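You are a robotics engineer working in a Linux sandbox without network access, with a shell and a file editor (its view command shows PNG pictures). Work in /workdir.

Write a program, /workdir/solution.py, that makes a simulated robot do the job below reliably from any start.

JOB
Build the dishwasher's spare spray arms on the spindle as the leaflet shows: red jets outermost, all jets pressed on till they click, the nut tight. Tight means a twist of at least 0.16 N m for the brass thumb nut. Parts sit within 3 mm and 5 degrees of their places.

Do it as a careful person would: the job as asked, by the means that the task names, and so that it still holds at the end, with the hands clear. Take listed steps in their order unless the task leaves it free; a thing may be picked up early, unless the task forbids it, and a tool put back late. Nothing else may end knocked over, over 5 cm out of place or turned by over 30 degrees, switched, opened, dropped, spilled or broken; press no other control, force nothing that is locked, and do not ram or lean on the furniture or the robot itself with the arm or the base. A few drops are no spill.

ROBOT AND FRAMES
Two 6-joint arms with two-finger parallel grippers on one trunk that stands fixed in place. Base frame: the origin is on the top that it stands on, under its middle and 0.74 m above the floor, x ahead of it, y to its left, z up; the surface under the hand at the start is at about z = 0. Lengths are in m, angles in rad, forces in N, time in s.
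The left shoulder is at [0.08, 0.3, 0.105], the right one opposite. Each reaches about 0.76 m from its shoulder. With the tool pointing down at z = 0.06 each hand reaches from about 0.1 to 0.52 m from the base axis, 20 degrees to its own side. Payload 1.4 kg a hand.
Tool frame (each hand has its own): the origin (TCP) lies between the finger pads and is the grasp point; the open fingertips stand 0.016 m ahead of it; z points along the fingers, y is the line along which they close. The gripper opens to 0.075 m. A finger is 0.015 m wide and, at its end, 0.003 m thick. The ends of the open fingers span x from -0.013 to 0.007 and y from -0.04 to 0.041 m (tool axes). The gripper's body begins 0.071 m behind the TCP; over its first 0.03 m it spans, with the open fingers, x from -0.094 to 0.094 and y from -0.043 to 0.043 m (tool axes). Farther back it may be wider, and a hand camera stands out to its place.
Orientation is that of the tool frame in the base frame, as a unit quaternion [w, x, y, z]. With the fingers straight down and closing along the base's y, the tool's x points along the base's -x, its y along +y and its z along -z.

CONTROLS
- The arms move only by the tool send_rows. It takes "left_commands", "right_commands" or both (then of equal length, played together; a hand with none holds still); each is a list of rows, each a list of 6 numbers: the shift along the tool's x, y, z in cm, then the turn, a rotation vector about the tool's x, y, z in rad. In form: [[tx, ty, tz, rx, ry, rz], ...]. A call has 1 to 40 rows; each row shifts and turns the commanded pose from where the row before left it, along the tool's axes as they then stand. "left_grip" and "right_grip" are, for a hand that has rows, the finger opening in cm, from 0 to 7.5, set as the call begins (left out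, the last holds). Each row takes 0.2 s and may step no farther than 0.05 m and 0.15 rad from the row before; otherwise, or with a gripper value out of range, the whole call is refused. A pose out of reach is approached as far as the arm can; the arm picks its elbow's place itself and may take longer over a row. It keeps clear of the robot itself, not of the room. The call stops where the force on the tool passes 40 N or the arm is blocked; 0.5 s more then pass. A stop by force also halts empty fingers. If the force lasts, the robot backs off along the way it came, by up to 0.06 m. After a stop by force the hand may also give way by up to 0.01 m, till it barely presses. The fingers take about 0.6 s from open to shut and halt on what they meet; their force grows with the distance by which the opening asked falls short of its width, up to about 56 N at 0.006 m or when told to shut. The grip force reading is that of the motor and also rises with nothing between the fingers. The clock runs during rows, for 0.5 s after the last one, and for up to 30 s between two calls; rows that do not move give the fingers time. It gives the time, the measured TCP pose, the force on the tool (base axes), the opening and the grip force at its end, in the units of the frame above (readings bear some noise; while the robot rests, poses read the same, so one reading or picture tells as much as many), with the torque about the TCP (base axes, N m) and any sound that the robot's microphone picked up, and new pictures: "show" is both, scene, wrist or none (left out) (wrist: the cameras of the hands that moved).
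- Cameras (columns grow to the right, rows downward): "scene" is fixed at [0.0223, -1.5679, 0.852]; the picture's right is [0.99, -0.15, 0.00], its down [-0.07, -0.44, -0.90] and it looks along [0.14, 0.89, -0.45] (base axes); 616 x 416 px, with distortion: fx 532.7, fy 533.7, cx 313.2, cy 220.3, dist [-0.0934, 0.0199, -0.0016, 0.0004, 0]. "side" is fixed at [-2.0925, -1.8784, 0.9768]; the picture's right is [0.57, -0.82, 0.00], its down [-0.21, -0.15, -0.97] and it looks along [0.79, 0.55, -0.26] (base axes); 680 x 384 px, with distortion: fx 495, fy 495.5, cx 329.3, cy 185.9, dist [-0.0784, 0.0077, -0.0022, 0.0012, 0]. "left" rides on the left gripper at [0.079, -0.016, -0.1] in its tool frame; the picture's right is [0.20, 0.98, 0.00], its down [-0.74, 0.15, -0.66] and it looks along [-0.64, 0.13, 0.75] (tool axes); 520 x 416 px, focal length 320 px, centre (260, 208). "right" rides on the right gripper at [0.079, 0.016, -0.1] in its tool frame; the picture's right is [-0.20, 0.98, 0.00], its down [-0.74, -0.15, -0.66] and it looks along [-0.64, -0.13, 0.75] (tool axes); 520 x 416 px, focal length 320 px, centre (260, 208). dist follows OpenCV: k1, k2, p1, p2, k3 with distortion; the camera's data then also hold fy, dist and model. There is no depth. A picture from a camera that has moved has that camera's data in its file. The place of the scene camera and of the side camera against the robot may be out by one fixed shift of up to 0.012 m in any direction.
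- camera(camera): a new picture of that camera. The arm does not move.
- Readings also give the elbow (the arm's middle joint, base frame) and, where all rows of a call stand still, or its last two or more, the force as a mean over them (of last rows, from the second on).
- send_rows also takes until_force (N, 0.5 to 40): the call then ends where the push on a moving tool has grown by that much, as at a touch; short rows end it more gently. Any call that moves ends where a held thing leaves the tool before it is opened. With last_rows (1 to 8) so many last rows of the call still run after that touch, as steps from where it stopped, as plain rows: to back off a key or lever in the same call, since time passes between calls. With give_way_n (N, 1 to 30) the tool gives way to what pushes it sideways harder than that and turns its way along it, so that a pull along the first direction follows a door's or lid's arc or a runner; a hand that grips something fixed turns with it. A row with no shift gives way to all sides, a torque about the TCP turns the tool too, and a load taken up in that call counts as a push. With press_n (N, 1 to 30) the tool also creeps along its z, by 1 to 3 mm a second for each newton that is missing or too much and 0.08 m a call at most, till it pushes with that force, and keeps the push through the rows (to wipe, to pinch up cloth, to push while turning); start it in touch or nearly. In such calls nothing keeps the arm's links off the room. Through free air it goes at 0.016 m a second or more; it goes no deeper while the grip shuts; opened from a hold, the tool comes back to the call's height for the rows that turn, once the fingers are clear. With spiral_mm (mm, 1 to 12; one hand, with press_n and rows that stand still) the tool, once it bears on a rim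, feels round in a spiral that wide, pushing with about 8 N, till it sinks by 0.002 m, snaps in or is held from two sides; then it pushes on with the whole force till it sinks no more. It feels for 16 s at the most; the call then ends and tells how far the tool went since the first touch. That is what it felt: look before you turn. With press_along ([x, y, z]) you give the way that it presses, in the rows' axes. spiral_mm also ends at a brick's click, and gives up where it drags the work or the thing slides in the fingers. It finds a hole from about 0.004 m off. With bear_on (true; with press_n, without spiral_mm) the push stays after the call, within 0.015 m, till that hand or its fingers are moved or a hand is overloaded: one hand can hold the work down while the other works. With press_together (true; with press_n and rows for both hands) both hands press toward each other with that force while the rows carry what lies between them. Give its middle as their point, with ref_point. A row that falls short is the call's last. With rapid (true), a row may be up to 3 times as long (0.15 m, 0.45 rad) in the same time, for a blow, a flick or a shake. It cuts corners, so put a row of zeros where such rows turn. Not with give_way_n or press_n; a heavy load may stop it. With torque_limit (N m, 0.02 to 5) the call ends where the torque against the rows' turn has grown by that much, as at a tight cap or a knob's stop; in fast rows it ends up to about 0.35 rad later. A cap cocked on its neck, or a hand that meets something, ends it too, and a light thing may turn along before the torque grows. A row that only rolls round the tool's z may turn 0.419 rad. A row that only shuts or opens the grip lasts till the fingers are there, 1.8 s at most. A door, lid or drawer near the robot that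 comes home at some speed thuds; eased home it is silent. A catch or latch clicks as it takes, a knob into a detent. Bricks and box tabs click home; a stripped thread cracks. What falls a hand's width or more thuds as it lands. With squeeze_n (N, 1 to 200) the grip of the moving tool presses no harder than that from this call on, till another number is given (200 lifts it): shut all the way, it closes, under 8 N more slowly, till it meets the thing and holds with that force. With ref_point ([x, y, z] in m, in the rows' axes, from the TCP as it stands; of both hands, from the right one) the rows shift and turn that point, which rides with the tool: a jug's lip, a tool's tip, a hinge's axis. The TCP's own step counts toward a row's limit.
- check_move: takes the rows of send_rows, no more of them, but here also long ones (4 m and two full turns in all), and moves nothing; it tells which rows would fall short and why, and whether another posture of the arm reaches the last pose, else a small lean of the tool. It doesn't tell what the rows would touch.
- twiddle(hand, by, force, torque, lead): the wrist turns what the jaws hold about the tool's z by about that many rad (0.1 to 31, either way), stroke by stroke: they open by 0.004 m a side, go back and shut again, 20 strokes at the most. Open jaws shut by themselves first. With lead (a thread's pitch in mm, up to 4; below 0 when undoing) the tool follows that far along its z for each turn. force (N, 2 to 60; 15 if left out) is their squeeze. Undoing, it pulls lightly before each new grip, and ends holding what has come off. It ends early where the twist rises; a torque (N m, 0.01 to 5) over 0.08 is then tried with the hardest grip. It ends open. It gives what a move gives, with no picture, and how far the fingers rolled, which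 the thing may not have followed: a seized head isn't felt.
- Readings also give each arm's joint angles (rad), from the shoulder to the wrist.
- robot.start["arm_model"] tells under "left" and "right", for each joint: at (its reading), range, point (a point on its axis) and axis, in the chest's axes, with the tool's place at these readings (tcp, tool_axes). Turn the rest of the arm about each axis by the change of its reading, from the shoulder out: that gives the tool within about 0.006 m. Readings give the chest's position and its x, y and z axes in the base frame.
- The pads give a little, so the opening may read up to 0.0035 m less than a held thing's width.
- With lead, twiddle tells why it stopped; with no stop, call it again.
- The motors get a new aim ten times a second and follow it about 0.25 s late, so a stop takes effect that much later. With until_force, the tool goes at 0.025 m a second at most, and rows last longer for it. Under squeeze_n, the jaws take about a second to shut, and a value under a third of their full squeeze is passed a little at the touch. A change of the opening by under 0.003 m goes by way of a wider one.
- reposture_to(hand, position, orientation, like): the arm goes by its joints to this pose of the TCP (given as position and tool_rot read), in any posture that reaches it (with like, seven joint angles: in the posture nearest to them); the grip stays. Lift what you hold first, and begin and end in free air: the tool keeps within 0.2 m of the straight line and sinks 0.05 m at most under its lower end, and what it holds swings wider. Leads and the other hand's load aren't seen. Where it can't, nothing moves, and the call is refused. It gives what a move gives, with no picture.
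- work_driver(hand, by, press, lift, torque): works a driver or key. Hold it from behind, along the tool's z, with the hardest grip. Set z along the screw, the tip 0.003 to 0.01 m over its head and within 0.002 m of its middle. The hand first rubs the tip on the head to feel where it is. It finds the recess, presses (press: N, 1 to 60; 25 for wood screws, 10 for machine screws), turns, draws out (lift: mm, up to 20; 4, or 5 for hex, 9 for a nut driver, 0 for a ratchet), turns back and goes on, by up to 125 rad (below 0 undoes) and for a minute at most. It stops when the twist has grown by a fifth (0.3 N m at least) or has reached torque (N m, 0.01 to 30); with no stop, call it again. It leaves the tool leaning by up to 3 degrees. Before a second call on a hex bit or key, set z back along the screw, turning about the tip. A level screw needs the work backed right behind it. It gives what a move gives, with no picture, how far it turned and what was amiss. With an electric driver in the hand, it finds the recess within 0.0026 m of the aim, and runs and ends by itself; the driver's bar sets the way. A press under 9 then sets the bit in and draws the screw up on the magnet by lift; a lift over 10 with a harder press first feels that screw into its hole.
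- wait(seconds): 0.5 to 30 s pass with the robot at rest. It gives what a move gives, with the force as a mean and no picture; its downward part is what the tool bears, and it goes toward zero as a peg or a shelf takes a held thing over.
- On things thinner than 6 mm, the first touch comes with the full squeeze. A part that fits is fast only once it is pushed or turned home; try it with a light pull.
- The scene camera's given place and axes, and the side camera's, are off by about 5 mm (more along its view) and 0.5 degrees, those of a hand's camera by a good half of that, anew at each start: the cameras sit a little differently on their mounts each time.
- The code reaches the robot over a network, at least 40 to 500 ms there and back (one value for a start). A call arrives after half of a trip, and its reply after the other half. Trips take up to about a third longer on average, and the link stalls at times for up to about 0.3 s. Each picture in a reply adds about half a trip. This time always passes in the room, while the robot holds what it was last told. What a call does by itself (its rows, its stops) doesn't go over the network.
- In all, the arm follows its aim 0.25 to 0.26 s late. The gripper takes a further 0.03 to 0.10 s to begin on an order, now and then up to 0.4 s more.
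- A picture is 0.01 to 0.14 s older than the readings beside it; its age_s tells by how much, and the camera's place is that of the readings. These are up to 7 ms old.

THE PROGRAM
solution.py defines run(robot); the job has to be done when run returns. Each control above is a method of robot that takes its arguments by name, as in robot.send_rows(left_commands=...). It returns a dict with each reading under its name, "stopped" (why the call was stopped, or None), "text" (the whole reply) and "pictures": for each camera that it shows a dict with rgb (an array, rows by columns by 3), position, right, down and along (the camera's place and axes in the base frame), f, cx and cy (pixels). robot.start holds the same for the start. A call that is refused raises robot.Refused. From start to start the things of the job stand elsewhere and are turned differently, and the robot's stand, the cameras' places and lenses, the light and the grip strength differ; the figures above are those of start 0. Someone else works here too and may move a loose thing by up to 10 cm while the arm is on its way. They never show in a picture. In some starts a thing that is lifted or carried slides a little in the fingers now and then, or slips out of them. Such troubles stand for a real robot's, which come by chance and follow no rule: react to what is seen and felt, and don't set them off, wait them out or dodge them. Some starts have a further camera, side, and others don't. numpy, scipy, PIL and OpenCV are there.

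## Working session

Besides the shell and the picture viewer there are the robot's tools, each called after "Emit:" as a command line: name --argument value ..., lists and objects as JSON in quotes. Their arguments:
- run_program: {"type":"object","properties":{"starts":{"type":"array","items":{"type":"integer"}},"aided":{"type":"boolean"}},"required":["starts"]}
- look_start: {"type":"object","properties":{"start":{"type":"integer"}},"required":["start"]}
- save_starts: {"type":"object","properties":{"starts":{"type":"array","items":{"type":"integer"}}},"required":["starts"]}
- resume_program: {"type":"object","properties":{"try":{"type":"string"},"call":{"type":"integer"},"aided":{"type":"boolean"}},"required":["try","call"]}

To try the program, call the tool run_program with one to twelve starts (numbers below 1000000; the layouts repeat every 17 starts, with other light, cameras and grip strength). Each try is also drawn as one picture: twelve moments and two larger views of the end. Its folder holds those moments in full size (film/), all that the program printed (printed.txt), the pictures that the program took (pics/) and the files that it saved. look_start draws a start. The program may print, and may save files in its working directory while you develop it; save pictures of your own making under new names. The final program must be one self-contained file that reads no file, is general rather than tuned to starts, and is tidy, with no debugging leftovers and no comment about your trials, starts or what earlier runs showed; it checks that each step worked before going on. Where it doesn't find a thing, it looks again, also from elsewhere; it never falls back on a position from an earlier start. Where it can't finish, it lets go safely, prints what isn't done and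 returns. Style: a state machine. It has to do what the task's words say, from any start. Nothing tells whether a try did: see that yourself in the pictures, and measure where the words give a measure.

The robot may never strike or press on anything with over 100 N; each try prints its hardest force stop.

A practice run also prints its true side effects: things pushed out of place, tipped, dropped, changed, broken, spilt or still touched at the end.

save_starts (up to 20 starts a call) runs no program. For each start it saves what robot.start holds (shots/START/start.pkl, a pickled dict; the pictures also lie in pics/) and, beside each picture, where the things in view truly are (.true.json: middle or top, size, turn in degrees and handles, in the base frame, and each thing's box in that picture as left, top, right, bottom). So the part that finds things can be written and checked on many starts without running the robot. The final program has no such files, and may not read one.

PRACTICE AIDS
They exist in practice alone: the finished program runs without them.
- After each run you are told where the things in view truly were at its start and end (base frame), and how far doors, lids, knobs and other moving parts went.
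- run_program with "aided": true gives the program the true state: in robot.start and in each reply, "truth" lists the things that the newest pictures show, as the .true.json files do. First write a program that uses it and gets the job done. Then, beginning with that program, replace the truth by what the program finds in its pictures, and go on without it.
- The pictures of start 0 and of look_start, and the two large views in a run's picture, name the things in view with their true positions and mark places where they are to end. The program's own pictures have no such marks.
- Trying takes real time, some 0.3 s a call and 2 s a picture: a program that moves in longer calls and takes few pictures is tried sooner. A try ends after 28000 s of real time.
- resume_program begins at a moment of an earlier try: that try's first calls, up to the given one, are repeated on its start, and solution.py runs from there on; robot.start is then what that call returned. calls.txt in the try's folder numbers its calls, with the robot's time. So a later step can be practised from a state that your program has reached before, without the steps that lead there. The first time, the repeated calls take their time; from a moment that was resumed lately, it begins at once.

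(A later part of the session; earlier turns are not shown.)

Emit:
run_program --starts '[32,33,63,40,51,52,53,54,55,56,58,59]' --aided true

```text
start 32: the program ran to its end; ended at 1929 s after 663 calls; force stops 0; side effects: none; picture: runs/033_start32/film.png
truly, at the start (base frame, m): slide ring middle [0.378, 0.195, 0.008], turned 144.0 degrees; wide wash arm middle [0.177, 0.202, 0.016], turned -77.0 degrees; spacer bush middle [0.209, 0.01, 0.011], turned 6.0 degrees; thin rinse arm middle [0.127, -0.134, 0.012], turned -21.0 degrees; brass thumb nut middle [0.388, -0.244, 0.011], turned -33.0 degrees; wash jet middle [0.374, 0.386, 0.011], turned -14.0 degrees; wash jet middle [0.489, 0.337, 0.008], turned -23.0 degrees; drive jet middle [0.377, 0.25, 0.011], turned -115.0 degrees; drive jet middle [0.356, 0.432, 0.011], turned 11.0 degrees; rack tag middle [0.424, 0.503, 0.02], turned -90.0 degrees; rubber bumper middle [0.319, -0.525, 0.016], turned -90.0 degrees; spray arm set leaflet middle [0.586, 0.09, 0.133], turned -90.0 degrees; spray face middle [0.219, -0.52, 0.008], turned -90.0 degrees; top rail middle [0.319, 0.593, 0.009], turned 0.0 degrees; face gasket middle [0.129, -0.525, 0.014], turned -90.0 degrees; top rail middle [0.319, 0.645, 0.009], turned 0.0 degrees
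truly, at the end (base frame, m): wide wash arm middle [0.339, 0.09, 0.051], turned -90.0 degrees; spacer bush middle [0.339, 0.09, 0.072], turned 29.0 degrees; thin rinse arm middle [0.339, 0.091, 0.09], turned 0.0 degrees; brass thumb nut middle [0.339, 0.09, 0.107], turned 64.0 degrees; wash jet middle [0.339, 0.035, 0.064], turned -58.0 degrees; wash jet middle [0.339, 0.145, 0.064], turned 121.0 degrees; wash jet middle [0.34, -0.003, 0.064], turned 46.0 degrees; wash jet middle [0.338, 0.183, 0.064], turned 160.0 degrees; drive jet middle [0.338, 0.221, 0.064], turned 118.0 degrees; drive jet middle [0.34, -0.041, 0.064], turned -84.0 degrees; rinse jet middle [0.227, 0.091, 0.101], turned 117.0 degrees; rinse jet middle [0.401, 0.09, 0.101], turned -23.0 degrees; rinse jet middle [0.451, 0.09, 0.101], turned -46.0 degrees; rinse jet middle [0.277, 0.091, 0.101], turned 31.0 degrees; spray face middle [0.219, -0.52, 0.008], turned -90.0 degrees; face gasket middle [0.129, -0.525, 0.014], turned -90.0 degrees
the yellow rinse jet didn't click
the yellow rinse jet didn't click
done
clock 1928.7 cpu 108 calls 663

start 33: the program ran to its end; ended at 1780 s after 615 calls; force stops 0; side effects: none; picture: runs/033_start33/film.png
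truly, at the start (base frame, m): slide ring middle [0.455, 0.02, 0.008], turned -131.0 degrees; wide wash arm middle [0.161, 0.242, 0.013], turned 97.0 degrees; spacer bush middle [0.337, -0.216, 0.011], turned -140.0 degrees; thin rinse arm middle [0.183, -0.151, 0.01], turned -87.0 degrees; brass thumb nut middle [0.284, -0.035, 0.011], turned 156.0 degrees; wash jet middle [0.419, 0.23, 0.011], turned -150.0 degrees; wash jet middle [0.442, 0.079, 0.011], turned 38.0 degrees; wash jet middle [0.278, 0.103, 0.011], turned 6.0 degrees; drive jet middle [0.434, -0.042, 0.011], turned 73.0 degrees; rinse jet middle [0.478, -0.166, 0.011], turned 170.0 degrees; rinse jet middle [0.307, -0.11, 0.011], turned 103.0 degrees; rinse jet middle [0.387, -0.051, 0.011], turned 19.0 degrees; rack tag middle [0.474, 0.453, 0.02], turned -90.0 degrees; push pin middle [0.409, 0.485, 0.024], turned -90.0 degrees; rack tag middle [0.474, 0.495, 0.02], turned -90.0 degrees; top rail middle [0.369, 0.543, 0.009], turned 0.0 degrees
truly, at the end (base frame, m): slide ring middle [0.389, 0.04, 0.034], turned -137.0 degrees; wide wash arm middle [0.389, 0.04, 0.051], turned 90.0 degrees; spacer bush middle [0.389, 0.04, 0.072], turned -125.0 degrees; thin rinse arm middle [0.389, 0.04, 0.09], turned 180.0 degrees; brass thumb nut middle [0.389, 0.04, 0.107], turned 157.0 degrees; wash jet middle [0.39, 0.133, 0.064], turned -91.0 degrees; wash jet middle [0.389, -0.053, 0.064], turned 37.0 degrees; drive jet middle [0.39, 0.171, 0.064], turned -137.0 degrees; drive jet middle [0.389, -0.091, 0.064], turned -167.0 degrees; rinse jet middle [0.451, 0.04, 0.101], turned 18.0 degrees; rinse jet middle [0.277, 0.04, 0.101], turned 18.0 degrees; rinse jet middle [0.501, 0.04, 0.101], turned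 116.0 degrees; face gasket middle [0.179, -0.575, 0.014], turned -90.0 degrees; spray face middle [0.269, -0.57, 0.008], turned -90.0 degrees; rubber bumper middle [0.369, -0.575, 0.016], turned -90.0 degrees; top rail middle [0.369, 0.543, 0.009], turned 0.0 degrees
stopped: stopped in row 2 (left hand): the held thing left the tool; the commanded pose is now the measured one
the slide ring has slipped from the fingers
stopped: stopped in row 1 (left hand): the held thing left the tool; the commanded pose is now the measured one
the thin rinse arm has slipped from the fingers
done
clock 1780.4 cpu 107 calls 615

start 63: the program ran to its end; ended at 1572 s after 560 calls; force stops 0; side effects: none; picture: runs/033_start63/film.png
truly, at the start (base frame, m): slide ring middle [0.377, 0.481, 0.008], turned 108.0 degrees; wide wash arm middle [0.165, 0.165, 0.013], turned -83.0 degrees; spacer bush middle [0.498, -0.026, 0.011], turned -81.0 degrees; thin rinse arm middle [0.438, -0.054, 0.013], turned 88.0 degrees; brass thumb nut middle [0.337, 0.215, 0.011], turned 66.0 degrees; wash jet middle [0.387, 0.263, 0.011], turned -7.0 degrees; wash jet middle [0.322, 0.162, 0.011], turned 134.0 degrees; wash jet middle [0.368, 0.06, 0.011], turned -118.0 degrees; wash jet middle [0.424, 0.368, 0.011], turned -4.0 degrees; drive jet middle [0.484, 0.32, 0.011], turned 166.0 degrees; rinse jet middle [0.29, -0.011, 0.011], turned 67.0 degrees; rinse jet middle [0.346, -0.029, 0.011], turned 136.0 degrees; rinse jet middle [0.459, 0.174, 0.011], turned -114.0 degrees; rinse jet middle [0.514, 0.033, 0.011], turned -106.0 degrees; rubber bumper middle [0.369, -0.475, 0.016], turned -90.0 degrees; spray face middle [0.269, -0.47, 0.008], turned -90.0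 degrees
truly, at the end (base frame, m): wide wash arm middle [0.389, 0.14, 0.051], turned 90.0 degrees; spacer bush middle [0.389, 0.14, 0.072], turned -44.0 degrees; thin rinse arm middle [0.389, 0.14, 0.09], turned -180.0 degrees; brass thumb nut middle [0.389, 0.14, 0.107], turned 97.0 degrees; wash jet middle [0.389, 0.233, 0.064], turned -103.0 degrees; wash jet middle [0.389, 0.047, 0.064], turned 58.0 degrees; wash jet middle [0.389, 0.085, 0.064], turned -135.0 degrees; wash jet middle [0.389, 0.195, 0.064], turned -115.0 degrees; drive jet middle [0.389, 0.271, 0.064], turned 26.0 degrees; drive jet middle [0.389, 0.009, 0.064], turned 76.0 degrees; rinse jet middle [0.451, 0.14, 0.101], turned 104.0 degrees; rinse jet middle [0.327, 0.14, 0.101], turned -170.0 degrees; rinse jet middle [0.501, 0.14, 0.101], turned -16.0 degrees; rinse jet middle [0.277, 0.14, 0.101], turned -136.0 degrees; face gasket middle [0.179, -0.475, 0.014], turned -90.0 degrees; spray face middle [0.269, -0.47, 0.008], turned -90.0 degrees
done
clock 1572.3 cpu 101 calls 560

start 40: the program ran to its end; ended at 1793 s after 627 calls; force stops 0; side effects: none; picture: runs/033_start40/film.png
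truly, at the start (base frame, m): slide ring middle [0.326, 0.078, 0.008], turned -149.0 degrees; wide wash arm middle [0.256, -0.036, 0.016], turned 87.0 degrees; spacer bush middle [0.506, -0.249, 0.011], turned -103.0 degrees; thin rinse arm middle [0.17, -0.495, 0.012], turned -111.0 degrees; brass thumb nut middle [0.55, -0.564, 0.008], turned 133.0 degrees; wash jet middle [0.157, -0.196, 0.008], turned -81.0 degrees; wash jet middle [0.291, -0.296, 0.011], turned 83.0 degrees; drive jet middle [0.429, -0.005, 0.011], turned -167.0 degrees; drive jet middle [0.455, -0.219, 0.011], turned 115.0 degrees; rinse jet middle [0.287, -0.382, 0.011], turned -40.0 degrees; rinse jet middle [0.428, -0.593, 0.011], turned 28.0 degrees; rinse jet middle [0.406, -0.505, 0.011], turned 45.0 degrees; rinse jet middle [0.202, -0.334, 0.008], turned -85.0 degrees; top rail middle [0.369, 0.295, 0.009], turned 0.0 degrees; top rail middle [0.369, 0.243, 0.009], turned 0.0 degrees; push pin middle [0.409, 0.185, 0.024], turned -90.0 degrees
truly, at the end (base frame, m): slide ring middle [0.389, -0.26, 0.034], turned 117.0 degrees; wide wash arm middle [0.389, -0.26, 0.051], turned 89.0 degrees; spacer bush middle [0.389, -0.26, 0.072], turned -35.0 degrees; thin rinse arm middle [0.389, -0.26, 0.09], turned 0.0 degrees; brass thumb nut middle [0.389, -0.26, 0.107], turned -159.0 degrees; wash jet middle [0.388, -0.315, 0.064], turned -177.0 degrees; wash jet middle [0.387, -0.353, 0.064], turned -173.0 degrees; wash jet middle [0.39, -0.205, 0.064], turned -121.0 degrees; wash jet middle [0.391, -0.167, 0.064], turned 102.0 degrees; drive jet middle [0.392, -0.129, 0.064], turned -124.0 degrees; drive jet middle [0.386, -0.391, 0.064], turned 17.0 degrees; rinse jet middle [0.501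, -0.259, 0.101], turned -13.0 degrees; rinse jet middle [0.451, -0.26, 0.101], turned 67.0 degrees; rinse jet middle [0.327, -0.26, 0.101], turned 73.0 degrees; rinse jet middle [0.277, -0.261, 0.101], turned -19.0 degrees; shot glass rack middle [0.369, 0.47, 0.033], turned -90.0 degrees
the blue wash jet didn't click
the blue wash jet didn't click
done
clock 1792.8 cpu 86 calls 627

start 51: the program ran to its end; ended at 2649 s after 853 calls; force stops 0; side effects: none; picture: runs/033_start51/film.png
truly, at the start (base frame, m): slide ring middle [0.399, 0.206, 0.008], turned -128.0 degrees; wide wash arm middle [0.215, 0.001, 0.016], turned 159.0 degrees; spacer bush middle [0.489, -0.436, 0.008], turned 86.0 degrees; thin rinse arm middle [0.17, -0.227, 0.013], turned -94.0 degrees; brass thumb nut middle [0.356, -0.238, 0.011], turned 13.0 degrees; wash jet middle [0.301, 0.184, 0.011], turned 164.0 degrees; wash jet middle [0.439, 0.008, 0.011], turned -169.0 degrees; wash jet middle [0.406, 0.092, 0.011], turned -116.0 degrees; wash jet middle [0.426, -0.176, 0.011], turned 172.0 degrees; drive jet middle [0.472, 0.143, 0.011], turned 143.0 degrees; drive jet middle [0.421, -0.125, 0.011], turned -151.0 degrees; rinse jet middle [0.299, -0.452, 0.011], turned 18.0 degrees; rinse jet middle [0.331, -0.417, 0.011], turned 180.0 degrees; rinse jet middle [0.282, -0.39, 0.011], turned -10.0 degrees; rack tag middle [0.424, 0.303, 0.02], turned -90.0 degrees; push pin middle [0.359, 0.335, 0.024], turned -90.0 degrees
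truly, at the end (base frame, m): wide wash arm middle [0.339, -0.11, 0.051], turned -88.0 degrees; spacer bush middle [0.339, -0.11, 0.072], turned 130.0 degrees; thin rinse arm middle [0.339, -0.11, 0.09], turned 180.0 degrees; brass thumb nut middle [0.339, -0.11, 0.107], turned 65.0 degrees; wash jet middle [0.337, -0.017, 0.064], turned 103.0 degrees; wash jet middle [0.338, -0.055, 0.064], turned 165.0 degrees; wash jet middle [0.341, -0.165, 0.065], turned -35.0 degrees; wash jet middle [0.342, -0.203, 0.064], turned 166.0 degrees; drive jet middle [0.336, 0.021, 0.064], turned -21.0 degrees; drive jet middle [0.343, -0.241, 0.064], turned 92.0 degrees; rinse jet middle [0.227, -0.109, 0.101], turned 53.0 degrees; rinse jet middle [0.401, -0.111, 0.101], turned 166.0 degrees; rinse jet middle [0.277, -0.11, 0.101], turned -150.0 degrees; rinse jet middle [0.451, -0.111, 0.101], turned 13.0 degrees; push pin middle [0.209, 0.335, 0.024], turned -90.0 degrees; push pin middle [0.259, 0.335, 0.024], turned -90.0 degrees
stopped: stopped in row 7 (right hand): the held thing left the tool; the commanded pose is now the measured one
the wide wash arm has slipped from the fingers
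the blue wash jet isn't where it was
the blue wash jet didn't click
the blue wash jet didn't click
the blue wash jet didn't click
the blue wash jet didn't click
done
clock 2648.5 cpu 144 calls 853

start 52: the program ran to its end; ended at 2204 s after 705 calls; force stops 0; side effects: none; picture: runs/033_start52/film.png
truly, at the start (base frame, m): slide ring middle [0.35, -0.193, 0.008], turned 31.0 degrees; wide wash arm middle [0.197, -0.044, 0.016], turned 119.0 degrees; spacer bush middle [0.502, -0.186, 0.011], turned -18.0 degrees; thin rinse arm middle [0.181, -0.409, 0.012], turned -102.0 degrees; brass thumb nut middle [0.361, -0.512, 0.011], turned -32.0 degrees; wash jet middle [0.329, 0.062, 0.011], turned -154.0 degrees; wash jet middle [0.32, -0.247, 0.011], turned 25.0 degrees; wash jet middle [0.403, -0.12, 0.011], turned 174.0 degrees; drive jet middle [0.388, -0.031, 0.011], turned 39.0 degrees; drive jet middle [0.512, -0.024, 0.011], turned 38.0 degrees; rinse jet middle [0.279, -0.361, 0.011], turned 45.0 degrees; rinse jet middle [0.405, -0.388, 0.011], turned -57.0 degrees; rinse jet middle [0.489, -0.278, 0.011], turned 124.0 degrees; rinse jet middle [0.259, -0.593, 0.011], turned -22.0 degrees; top rail middle [0.369, 0.295, 0.009], turned 0.0 degrees; top rail middle [0.369, 0.243, 0.009], turned 0.0 degrees
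truly, at the end (base frame, m): slide ring middle [0.389, -0.26, 0.034], turned -51.0 degrees; wide wash arm middle [0.389, -0.26, 0.051], turned 91.0 degrees; spacer bush middle [0.389, -0.26, 0.072], turned -71.0 degrees; thin rinse arm middle [0.389, -0.26, 0.09], turned -1.0 degrees; brass thumb nut middle [0.389, -0.26, 0.107], turned 51.0 degrees; wash jet middle [0.388, -0.205, 0.064], turned -72.0 degrees; wash jet middle [0.387, -0.167, 0.064], turned 123.0 degrees; wash jet middle [0.39, -0.315, 0.064], turned 40.0 degrees; wash jet middle [0.391, -0.353, 0.064], turned 139.0 degrees; drive jet middle [0.392, -0.391, 0.064], turned -108.0 degrees; drive jet middle [0.386, -0.129, 0.064], turned 97.0 degrees; rinse jet middle [0.451, -0.261, 0.101], turned 74.0 degrees; rinse jet middle [0.277, -0.259, 0.101], turned -107.0 degrees; rinse jet middle [0.327, -0.259, 0.101], turned 41.0 degrees; rinse jet middle [0.501, -0.262, 0.101], turned 30.0 degrees; shot glass rack middle [0.369, 0.47, 0.033], turned -90.0 degrees
the blue wash jet didn't click
done
clock 2203.4 cpu 115 calls 705

start 53: the program ran to its end; ended at 2121 s after 723 calls; force stops 0; side effects: none; picture: runs/033_start53/film.png
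truly, at the start (base frame, m): slide ring middle [0.374, 0.252, 0.008], turned -118.0 degrees; wide wash arm middle [0.445, 0.428, 0.016], turned 173.0 degrees; spacer bush middle [0.433, -0.227, 0.011], turned -17.0 degrees; thin rinse arm middle [0.201, -0.09, 0.012], turned 96.0 degrees; brass thumb nut middle [0.327, -0.233, 0.011], turned 11.0 degrees; wash jet middle [0.401, 0.196, 0.011], turned -42.0 degrees; wash jet middle [0.361, 0.14, 0.011], turned 42.0 degrees; wash jet middle [0.308, 0.05, 0.011], turned 54.0 degrees; wash jet middle [0.446, 0.109, 0.011], turned 113.0 degrees; drive jet middle [0.346, 0.196, 0.011], turned -116.0 degrees; drive jet middle [0.44, 0.152, 0.011], turned 49.0 degrees; rinse jet middle [0.477, 0.04, 0.011], turned -73.0 degrees; rinse jet middle [0.463, -0.269, 0.008], turned 4.0 degrees; rinse jet middle [0.248, 0.081, 0.011], turned 99.0 degrees; rinse jet middle [0.512, 0.105, 0.011], turned 124.0 degrees; rack tag middle [0.474, 0.503, 0.02], turned -90.0 degrees
truly, at the end (base frame, m): slide ring middle [0.389, 0.09, 0.034], turned -119.0 degrees; wide wash arm middle [0.389, 0.09, 0.051], turned 88.0 degrees; spacer bush middle [0.389, 0.09, 0.072], turned 56.0 degrees; thin rinse arm middle [0.389, 0.09, 0.09], turned 179.0 degrees; brass thumb nut middle [0.389, 0.09, 0.107], turned 85.0 degrees; wash jet middle [0.386, -0.003, 0.064], turned 39.0 degrees; wash jet middle [0.387, 0.035, 0.064], turned 17.0 degrees; wash jet middle [0.392, 0.183, 0.064], turned 0.0 degrees; drive jet middle [0.385, -0.041, 0.064], turned 157.0 degrees; drive jet middle [0.393, 0.221, 0.064], turned -46.0 degrees; rinse jet middle [0.327, 0.09, 0.101], turned -163.0 degrees; rinse jet middle [0.277, 0.091, 0.101], turned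 28.0 degrees; rinse jet middle [0.501, 0.088, 0.101], turned 145.0 degrees; rinse jet middle [0.451, 0.089, 0.101], turned 153.0 degrees; face gasket middle [0.179, -0.525, 0.014], turned -90.0 degrees; spray face middle [0.269, -0.52, 0.008], turned -90.0 degrees
the yellow rinse jet didn't click
the yellow rinse jet didn't click
done
clock 2120.7 cpu 127 calls 723

start 54: the program ran to its end; ended at 763 s after 270 calls; force stops 0; side effects: sa jet3 is still touched; picture: runs/033_start54/film.png
truly, at the start (base frame, m): slide ring middle [0.439, 0.276, 0.008], turned -148.0 degrees; wide wash arm middle [0.248, 0.124, 0.016], turned 97.0 degrees; spacer bush middle [0.368, -0.24, 0.011], turned -87.0 degrees; thin rinse arm middle [0.408, -0.423, 0.01], turned 3.0 degrees; brass thumb nut middle [0.3, -0.169, 0.011], turned 55.0 degrees; wash jet middle [0.369, 0.266, 0.011], turned 86.0 degrees; wash jet middle [0.113, -0.061, 0.008], turned -30.0 degrees; wash jet middle [0.348, -0.181, 0.011], turned -9.0 degrees; wash jet middle [0.071, 0.053, 0.008], turned -123.0 degrees; drive jet middle [0.332, 0.187, 0.011], turned 169.0 degrees; drive jet middle [0.468, 0.207, 0.011], turned 15.0 degrees; rack tag middle [0.424, 0.353, 0.02], turned -90.0 degrees; push pin middle [0.359, 0.385, 0.024], turned -90.0 degrees; rack tag middle [0.424, 0.395, 0.02], turned -90.0 degrees; push pin middle [0.309, 0.385, 0.024], turned -90.0 degrees; top rail middle [0.319, 0.443, 0.009], turned 0.0 degrees
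truly, at the end (base frame, m): slide ring middle [0.339, -0.06, 0.034], turned 160.0 degrees; wide wash arm middle [0.339, -0.06, 0.051], turned 90.0 degrees; spacer bush middle [0.368, -0.24, 0.011], turned -87.0 degrees; thin rinse arm middle [0.408, -0.423, 0.01], turned 3.0 degrees; brass thumb nut middle [0.3, -0.169, 0.011], turned 55.0 degrees; wash jet middle [0.339, 0.033, 0.064], turned -5.0 degrees; wash jet middle [0.339, -0.115, 0.064], turned -9.0 degrees; wash jet middle [0.339, -0.005, 0.064], turned 96.0 degrees; wash jet middle [0.071, 0.053, 0.008], turned -123.0 degrees; drive jet middle [0.332, 0.187, 0.011], turned 169.0 degrees; drive jet middle [0.468, 0.207, 0.011], turned 15.0 degrees; rinse jet middle [0.201, -0.194, 0.011], turned -148.0 degrees; rinse jet middle [0.237, -0.128, 0.011], turned 74.0 degrees; rinse jet middle [0.187, 0.0, 0.011], turned 179.0 degrees; push pin middle [0.309, 0.385, 0.024], turned -90.0 degrees; top rail middle [0.319, 0.443, 0.009], turned 0.0 degrees
stopped: no clear way
stopped: no clear way
stopped: no clear way
stopped: no clear way
stopped: no clear way
stopped: no clear way
stopped: no clear way
stopped: no clear way
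stopped: no clear way
stopped: no clear way
stopped: no clear way
can't go on: too many tries at recovering
stopped: no clear way
not done: blue wash jet, red drive jet, spacer bush, thin rinse arm, yellow rinse jet, brass thumb nut, tightening the nut
clock 762.5 cpu 86 calls 270

start 55: the program ran to its end; ended at 2199 s after 705 calls; force stops 0; side effects: none; picture: runs/033_start55/film.png
truly, at the start (base frame, m): slide ring middle [0.331, 0.377, 0.008], turned -8.0 degrees; wide wash arm middle [0.257, 0.211, 0.016], turned -89.0 degrees; spacer bush middle [0.281, -0.046, 0.011], turned -75.0 degrees; thin rinse arm middle [0.209, -0.202, 0.013], turned -179.0 degrees; brass thumb nut middle [0.424, -0.134, 0.011], turned -92.0 degrees; wash jet middle [0.376, 0.096, 0.011], turned 116.0 degrees; wash jet middle [0.346, -0.011, 0.011], turned -49.0 degrees; wash jet middle [0.304, 0.03, 0.011], turned 176.0 degrees; wash jet middle [0.415, 0.367, 0.011], turned 32.0 degrees; drive jet middle [0.417, 0.229, 0.011], turned -61.0 degrees; drive jet middle [0.448, -0.061, 0.011], turned 9.0 degrees; rinse jet middle [0.491, 0.052, 0.011], turned -12.0 degrees; rinse jet middle [0.336, -0.26, 0.011], turned 174.0 degrees; rinse jet middle [0.364, 0.146, 0.011], turned 63.0 degrees; rinse jet middle [0.38, -0.075, 0.011], turned 167.0 degrees; rack tag middle [0.474, 0.453, 0.02], turned -90.0 degrees
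truly, at the end (base frame, m): wide wash arm middle [0.389, 0.04, 0.051], turned -90.0 degrees; spacer bush middle [0.389, 0.04, 0.072], turned -120.0 degrees; thin rinse arm middle [0.389, 0.04, 0.09], turned 0.0 degrees; brass thumb nut middle [0.389, 0.04, 0.107], turned -130.0 degrees; wash jet middle [0.389, -0.053, 0.064], turned 145.0 degrees; wash jet middle [0.389, -0.015, 0.064], turned -177.0 degrees; drive jet middle [0.389, -0.091, 0.064], turned 101.0 degrees; rinse jet middle [0.451, 0.04, 0.101], turned 62.0 degrees; rinse jet middle [0.277, 0.041, 0.101], turned 174.0 degrees; rinse jet middle [0.327, 0.04, 0.101], turned 135.0 degrees; rinse jet middle [0.501, 0.039, 0.101], turned -140.0 degrees; push pin middle [0.259, 0.485, 0.024], turned -90.0 degrees; push pin middle [0.309, 0.485, 0.024], turned -90.0 degrees; face gasket middle [0.179, -0.575, 0.014], turned -90.0 degrees; spray face middle [0.269, -0.57, 0.008], turned -90.0 degrees; push pin middle [0.359, 0.485, 0.024], turned -90.0 degrees
the thin rinse arm has shifted in the fingers
the thin rinse arm isn't where it was
done
clock 2199.0 cpu 122 calls 705

start 56: the program ran to its end; ended at 1805 s after 669 calls; force stops 0; side effects: none; picture: runs/033_start56/film.png
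truly, at the start (base frame, m): slide ring middle [0.215, 0.15, 0.008], turned 71.0 degrees; wide wash arm middle [0.335, 0.284, 0.016], turned -176.0 degrees; spacer bush middle [0.489, -0.037, 0.011], turned 107.0 degrees; thin rinse arm middle [0.23, -0.111, 0.013], turned -101.0 degrees; brass thumb nut middle [0.302, -0.294, 0.011], turned 164.0 degrees; wash jet middle [0.342, 0.085, 0.011], turned -20.0 degrees; wash jet middle [0.462, -0.195, 0.011], turned 81.0 degrees; wash jet middle [0.347, 0.136, 0.011], turned 1.0 degrees; wash jet middle [0.38, -0.005, 0.011], turned -73.0 degrees; drive jet middle [0.433, 0.088, 0.011], turned -47.0 degrees; drive jet middle [0.299, 0.064, 0.011], turned 124.0 degrees; rinse jet middle [0.315, -0.178, 0.011], turned -33.0 degrees; rinse jet middle [0.317, -0.426, 0.008], turned 29.0 degrees; push pin middle [0.409, 0.385, 0.024], turned -90.0 degrees; push pin middle [0.359, 0.385, 0.024], turned -90.0 degrees; rack tag middle [0.474, 0.353, 0.02], turned -90.0 degrees
truly, at the end (base frame, m): wide wash arm middle [0.389, -0.06, 0.051], turned 91.0 degrees; spacer bush middle [0.389, -0.06, 0.072], turned 61.0 degrees; thin rinse arm middle [0.389, -0.06, 0.09], turned -179.0 degrees; brass thumb nut middle [0.389, -0.06, 0.107], turned -120.0 degrees; wash jet middle [0.388, -0.005, 0.064], turned -104.0 degrees; wash jet middle [0.391, -0.153, 0.064], turned 172.0 degrees; wash jet middle [0.388, 0.033, 0.064], turned -29.0 degrees; wash jet middle [0.39, -0.115, 0.064], turned 6.0 degrees; drive jet middle [0.387, 0.071, 0.064], turned -132.0 degrees; drive jet middle [0.392, -0.191, 0.064], turned 118.0 degrees; rinse jet middle [0.451, -0.059, 0.101], turned -175.0 degrees; rinse jet middle [0.327, -0.061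, 0.102], turned 20.0 degrees; rinse jet middle [0.501, -0.058, 0.101], turned -38.0 degrees; rinse jet middle [0.277, -0.062, 0.101], turned 59.0 degrees; push pin middle [0.259, 0.385, 0.024], turned -90.0 degrees; push pin middle [0.309, 0.385, 0.024], turned -90.0 degrees
the red drive jet didn't click
the red drive jet didn't click
done
clock 1805.0 cpu 113 calls 669

start 58: the program ran to its end; ended at 2252 s after 741 calls; force stops 0; side effects: none; picture: runs/033_start58/film.png
truly, at the start (base frame, m): slide ring middle [0.095, 0.15, 0.005], turned 155.0 degrees; wide wash arm middle [0.272, 0.207, 0.016], turned -91.0 degrees; spacer bush middle [0.453, 0.038, 0.011], turned 87.0 degrees; thin rinse arm middle [0.179, -0.183, 0.01], turned 83.0 degrees; brass thumb nut middle [0.346, -0.183, 0.011], turned 103.0 degrees; wash jet middle [0.354, 0.397, 0.008], turned 36.0 degrees; wash jet middle [0.411, 0.385, 0.011], turned -75.0 degrees; wash jet middle [0.468, 0.223, 0.011], turned 13.0 degrees; wash jet middle [0.412, 0.317, 0.011], turned -11.0 degrees; drive jet middle [0.369, 0.191, 0.011], turned -172.0 degrees; rack tag middle [0.474, 0.453, 0.02], turned -90.0 degrees; push pin middle [0.409, 0.485, 0.024], turned -90.0 degrees; rack tag middle [0.474, 0.495, 0.02], turned -90.0 degrees; top rail middle [0.369, 0.543, 0.009], turned 0.0 degrees; rubber bumper middle [0.369, -0.575, 0.016], turned -90.0 degrees; top rail middle [0.369, 0.595, 0.009], turned 0.0 degrees
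truly, at the end (base frame, m): slide ring middle [0.389, 0.04, 0.034], turned 101.0 degrees; wide wash arm middle [0.389, 0.04, 0.051], turned -91.0 degrees; spacer bush middle [0.389, 0.04, 0.072], turned 34.0 degrees; thin rinse arm middle [0.389, 0.04, 0.09], turned 179.0 degrees; brass thumb nut middle [0.389, 0.04, 0.107], turned 178.0 degrees; wash jet middle [0.39, 0.133, 0.064], turned 29.0 degrees; wash jet middle [0.389, 0.095, 0.064], turned -105.0 degrees; drive jet middle [0.39, 0.171, 0.064], turned 47.0 degrees; rinse jet middle [0.451, 0.039, 0.101], turned 42.0 degrees; rinse jet middle [0.327, 0.041, 0.101], turned -159.0 degrees; rinse jet middle [0.501, 0.038, 0.101], turned 138.0 degrees; face gasket middle [0.179, -0.575, 0.014], turned -90.0 degrees; spray face middle [0.269, -0.57, 0.008], turned -90.0 degrees; top rail middle [0.369, 0.543, 0.009], turned 0.0 degrees; push pin middle [0.409, 0.485, 0.024], turned -90.0 degrees; rubber bumper middle [0.369, -0.575, 0.016], turned -90.0 degrees
the yellow rinse jet isn't where it was
the yellow rinse jet didn't click
stopped: stopped in row 20 (left hand): the held thing left the tool; the commanded pose is now the measured one
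stopped: stopped in row 16 (left hand): the held thing left the tool; the commanded pose is now the measured one
stopped: stopped in row 16 (left hand): the held thing left the tool; the commanded pose is now the measured one
done
clock 2252.0 cpu 132 calls 741

start 59: the program ran to its end; ended at 2143 s after 796 calls; force stops 0; side effects: none; picture: runs/033_start59/film.png
truly, at the start (base frame, m): slide ring middle [0.502, -0.012, 0.008], turned -77.0 degrees; wide wash arm middle [0.185, 0.0, 0.015], turned -66.0 degrees; spacer bush middle [0.359, -0.258, 0.011], turned -64.0 degrees; thin rinse arm middle [0.252, -0.365, 0.013], turned 91.0 degrees; brass thumb nut middle [0.401, -0.336, 0.011], turned -117.0 degrees; wash jet middle [0.454, -0.209, 0.011], turned 125.0 degrees; wash jet middle [0.434, -0.259, 0.011], turned 98.0 degrees; wash jet middle [0.468, -0.158, 0.011], turned 98.0 degrees; wash jet middle [0.301, -0.153, 0.011], turned -157.0 degrees; drive jet middle [0.382, -0.008, 0.011], turned -132.0 degrees; drive jet middle [0.501, 0.084, 0.011], turned 171.0 degrees; rinse jet middle [0.369, -0.401, 0.011], turned 105.0 degrees; rinse jet middle [0.207, -0.414, 0.009], turned 126.0 degrees; rinse jet middle [0.457, -0.044, 0.011], turned 67.0 degrees; rinse jet middle [0.354, -0.503, 0.011], turned 41.0 degrees; push pin middle [0.409, 0.285, 0.024], turned -90.0 degrees
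truly, at the end (base frame, m): slide ring middle [0.389, -0.16, 0.034], turned -76.0 degrees; wide wash arm middle [0.389, -0.16, 0.051], turned -91.0 degrees; spacer bush middle [0.389, -0.16, 0.072], turned -51.0 degrees; thin rinse arm middle [0.389, -0.16, 0.09], turned -179.0 degrees; brass thumb nut middle [0.389, -0.16, 0.107], turned 33.0 degrees; wash jet middle [0.389, -0.215, 0.064], turned -157.0 degrees; wash jet middle [0.388, -0.253, 0.064], turned -177.0 degrees; wash jet middle [0.39, -0.105, 0.064], turned -161.0 degrees; wash jet middle [0.391, -0.067, 0.064], turned -132.0 degrees; drive jet middle [0.388, -0.291, 0.064], turned -132.0 degrees; drive jet middle [0.391, -0.029, 0.064], turned 122.0 degrees; rinse jet middle [0.277, -0.162, 0.101], turned 131.0 degrees; rinse jet middle [0.501, -0.158, 0.102], turned -173.0 degrees; rinse jet middle [0.451, -0.159, 0.101], turned 60.0 degrees; rinse jet middle [0.327, -0.161, 0.101], turned 63.0 degrees; push pin middle [0.259, 0.285, 0.024], turned -90.0 degrees
the red drive jet isn't where it was
the blue wash jet didn't click
done
clock 2143.4 cpu 136 calls 796
```

```bash
cd /workdir; cp -r src bak/src_033; tail -60 runs/033_start54/log.txt | cut -c1-220; echo ------; grep -n -B12 -A8 "held thing left" runs/033_start58/log.txt | cut -c1-200 | head -120
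```

```text
      settle #242 z 24 miss [ 0.6 -0.6 -0.6] sag [ 2.  2. -0. -2.  5.  2.]
      held #244 shift [-0.4  0.2 -0.5] foot [ 1.7  0.2 20. ] w 16.5 true-believed [-0.9 -0.3  0.3] tilt 2 yaw 86.0
#244 t=680 cpu=73 CARRY
      settle #248 z 100 miss [-0.2  1.9 -2.8] sag [ 1. -3. -3. -2. -5. -3.]
      look #249 spindle [(array([-1.3, -0.1]), 0.73)] arms [('wide', 89.7, [(90.0, 0)])] new []
      held #249 shift [-0.  -0.  -0.1] foot [ 1.6  0.2 19.9] w 16.5 true-believed [-0.4  0.5  0.6] tilt 2 yaw -4.0
      goal shift [-1.7  0.2 -0.2] true-goal [ 1.2 -0.6  0.2]
#249 t=694 cpu=73 PRESS
      settle #252 z 87 miss [-0.1 -0.5 -1. ] sag [ 3. -9. -5. -0. -7. -1.]
      #255 HEARD snap STOP None
      look #259 spindle [(array([0.4, 0.2]), 0.84)] arms [('wide', 89.5, [(90.0, 0)])] new []
#259 t=722 cpu=74 CHOOSE
   plan blue wash jet right cost 0.9 tilt 0.00 open 32 at [71.2 52.5 14.9] yaw 0 -> [ 338.2 -152.6   56. ] 
#259 t=722 cpu=75 FETCH
      settle #265 z 60 miss [-1.5 -0.   0.7] sag [-5.  5.  2. -3.  3.  5.]
      look #266 spindle [] arms [] new []
    true-believed [-0.4  0.5  0.5] tilt 0 yaw -123.0
#266 t=750 cpu=76 GRASP
      settle #267 z 33 miss [-0.2 -1.  -1.7] sag [-5.  4. -1. -2.  4.  3.]
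      settle #268 z 20 miss [ 0.5 -0.7  0.2] sag [-4.  6. -3. -2.  3.  2.]
      held #270 shift [-0.5  0.3 -0.6] foot [ 0.   0.3 20.1] w 16.8 true-believed [-0.8  0.7 -0.2] tilt 0 yaw -123.0
#270 t=762 cpu=76 CARRY
!!! stopped: no clear way
#270 t=762 cpu=77 RECOVER
#270 t=762 cpu=77 CARRY
!!! stopped: no clear way
#270 t=762 cpu=77 RECOVER
#270 t=762 cpu=77 CARRY
!!! stopped: no clear way
#270 t=762 cpu=78 RECOVER
#270 t=762 cpu=78 CARRY
!!! stopped: no clear way
#270 t=762 cpu=79 RECOVER
#270 t=762 cpu=79 CARRY
!!! stopped: no clear way
#270 t=762 cpu=80 RECOVER
#270 t=762 cpu=80 CARRY
!!! stopped: no clear way
#270 t=762 cpu=80 RECOVER
#270 t=762 cpu=80 CARRY
!!! stopped: no clear way
#270 t=762 cpu=81 RECOVER
#270 t=762 cpu=81 CARRY
!!! stopped: no clear way
#270 t=762 cpu=82 RECOVER
#270 t=762 cpu=82 CARRY
!!! stopped: no clear way
#270 t=762 cpu=83 RECOVER
#270 t=762 cpu=83 CARRY
!!! stopped: no clear way
#270 t=762 cpu=83 RECOVER
#270 t=762 cpu=83 CARRY
!!! stopped: no clear way
#270 t=762 cpu=85 RECOVER
!!! can't go on: too many tries at recovering
#270 t=762 cpu=85 GIVE_UP
#270 t=762 cpu=85 FIND_SPOT
#270 t=762 cpu=85 CARRY
!!! stopped: no clear way
!!! not done: blue wash jet, red drive jet, spacer bush, thin rinse arm, yellow rinse jet, brass thumb nut, tightening the nut
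------
438-      regrip #671 z 101.4 [0.3 0.  1.4] twist before [-0.07, 0.11, 0.11] w 0.0303
439-      regrip #673 z 101.0 [ 0.7 -0.4  3. ] twist before [-0.14, 0.01, 0.1] w 0.0305
440-      settle #677 z 122 miss [0.6 0.  1.9] sag [ 4. -2. -1. -0. 18. 17.]
441-      regrip #677 z 100.7 [-0.1 -0.9  3.4] twist before [-0.04, 0.05, -0.02] w 0.0453
442-      regrip #679 z 100.4 [0.  0.1 3. ] twist before [-0.06, 0.04, 0.12] w 0.0304
443-      settle #684 z 122 miss [0.6 1.1 1.8] sag [ 4.  2.  5. -6. 13. 17.]
444-      regrip #684 z 100.1 [-0.5  0.2  3.5] twist before [-0.05, 0.0, 0.0] w 0.0453
445-      regrip #686 z 99.8 [-1.   0.8  2. ] twist before [-0.05, 0.0, 0.14] w 0.0307
446-      regrip #688 z 99.5 [ 1.5 -0.5  2.5] twist before [-0.07, 0.07, 0.12] w 0.0304
447-      regrip #690 z 99.5 [-0.  -0.3  2. ] twist before [-0.12, -0.07, 0.13] w 0.0304
448-      regrip #692 z 99.5 [0.6 1.  2.7] twist before [-0.15, 0.07, 0.13] w 0.0306
449-      regrip #694 z 99.5 [ 0.3 -0.5  2.1] twist before [-0.12, 0.02, 0.18] w 0.0307
450:      #695 HEARD None STOP stopped in row 20 (left hand): the held thing left the tool; the commanded pose is now the measured one
451:!!! stopped: stopped in row 20 (left hand): the held thing left the tool; the commanded pose is now the measured one
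452-#695 t=2111 cpu=129 RECOVER
453-#697 t=2116 cpu=129 CHECK_STACK
454-      look #698 spindle [(array([-1.1,  1. ]), 0.67)] arms [('thin', -1.4, [(179.0, 0)]), ('wide', 268.9, [(-91.0, 0)])] new []
455-#698 t=2116 cpu=130 CHOOSE
456-#698 t=2116 cpu=130 REACH_NUT
457-      settle #702 z 141 miss [-1.8 -1.2 -3.5] sag [ 1. -9. -8. -1. 11. -6.]
458-      settle #704 z 121 miss [ 0.5 -0.7  1.3] sag [ -2. -13.  -1.  -3.  10.  -8.]
459-      settle #707 z 121 miss [-0.8  1.4  1.4] sag [-1.  3. -3.  5. 10.  1.]
460-      regrip #707 z 99.5 [-2.8  3.5 -1.7] twist before [-0.08, 0.09, 0.0] w 0.0452
461:      #708 HEARD None STOP stopped in row 16 (left hand): the held thing left the tool; the commanded pose is now the measured one
462:!!! stopped: stopped in row 16 (left hand): the held thing left the tool; the commanded pose is now the measured one
463-#708 t=2153 cpu=130 RECOVER
464-#710 t=2158 cpu=130 CHECK_STACK
465-      look #711 spindle [(array([-1.3,  0.6]), 0.67)] arms [('thin', -1.1, [(179.0, 0)])] new []
466-#711 t=2158 cpu=130 CHOOSE
467-#711 t=2158 cpu=130 REACH_NUT
468-      settle #715 z 141 miss [-0.6  0.5 -0.7] sag [  3. -10.  -2.  -4.   9.  -3.]
469-      settle #716 z 121 miss [-0.4  0.2 -0.6] sag [ 3. -8. -7.  0. 10. -3.]
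470-      settle #720 z 121 miss [-0.   0.8 -0.4] sag [-4.  5. -5.  1.  9. -2.]
471-      regrip #720 z 99.5 [-2.5  0.3 -3.8] twist before [-0.06, 0.04, 0.02] w 0.045
472:      #721 HEARD None STOP stopped in row 16 (left hand): the held thing left the tool; the commanded pose is now the measured one
473:!!! stopped: stopped in row 16 (left hand): the held thing left the tool; the commanded pose is now the measured one
474-#721 t=2194 cpu=131 RECOVER
475-#723 t=2199 cpu=131 CHECK_STACK
476-      look #724 spindle [(array([-2. , -0.2]), 0.66)] arms [('thin', -1.4, [(179.0, 0)])] new []
477-#724 t=2199 cpu=131 CHOOSE
478-#724 t=2199 cpu=131 REACH_NUT
479-      settle #728 z 141 miss [-1.7 -0.4 -1.4] sag [-2. -9. -2. -4.  9. -4.]
480-      settle #731 z 121 miss [ 0.3 -0.5  2.9] sag [ 2. -3. -7.  4.  9.  3.]
481-      regrip #732 z 99.5 [-0.  -0.3  1.6] twist before [0.08, 0.05, -0.01] w 0.0446
```

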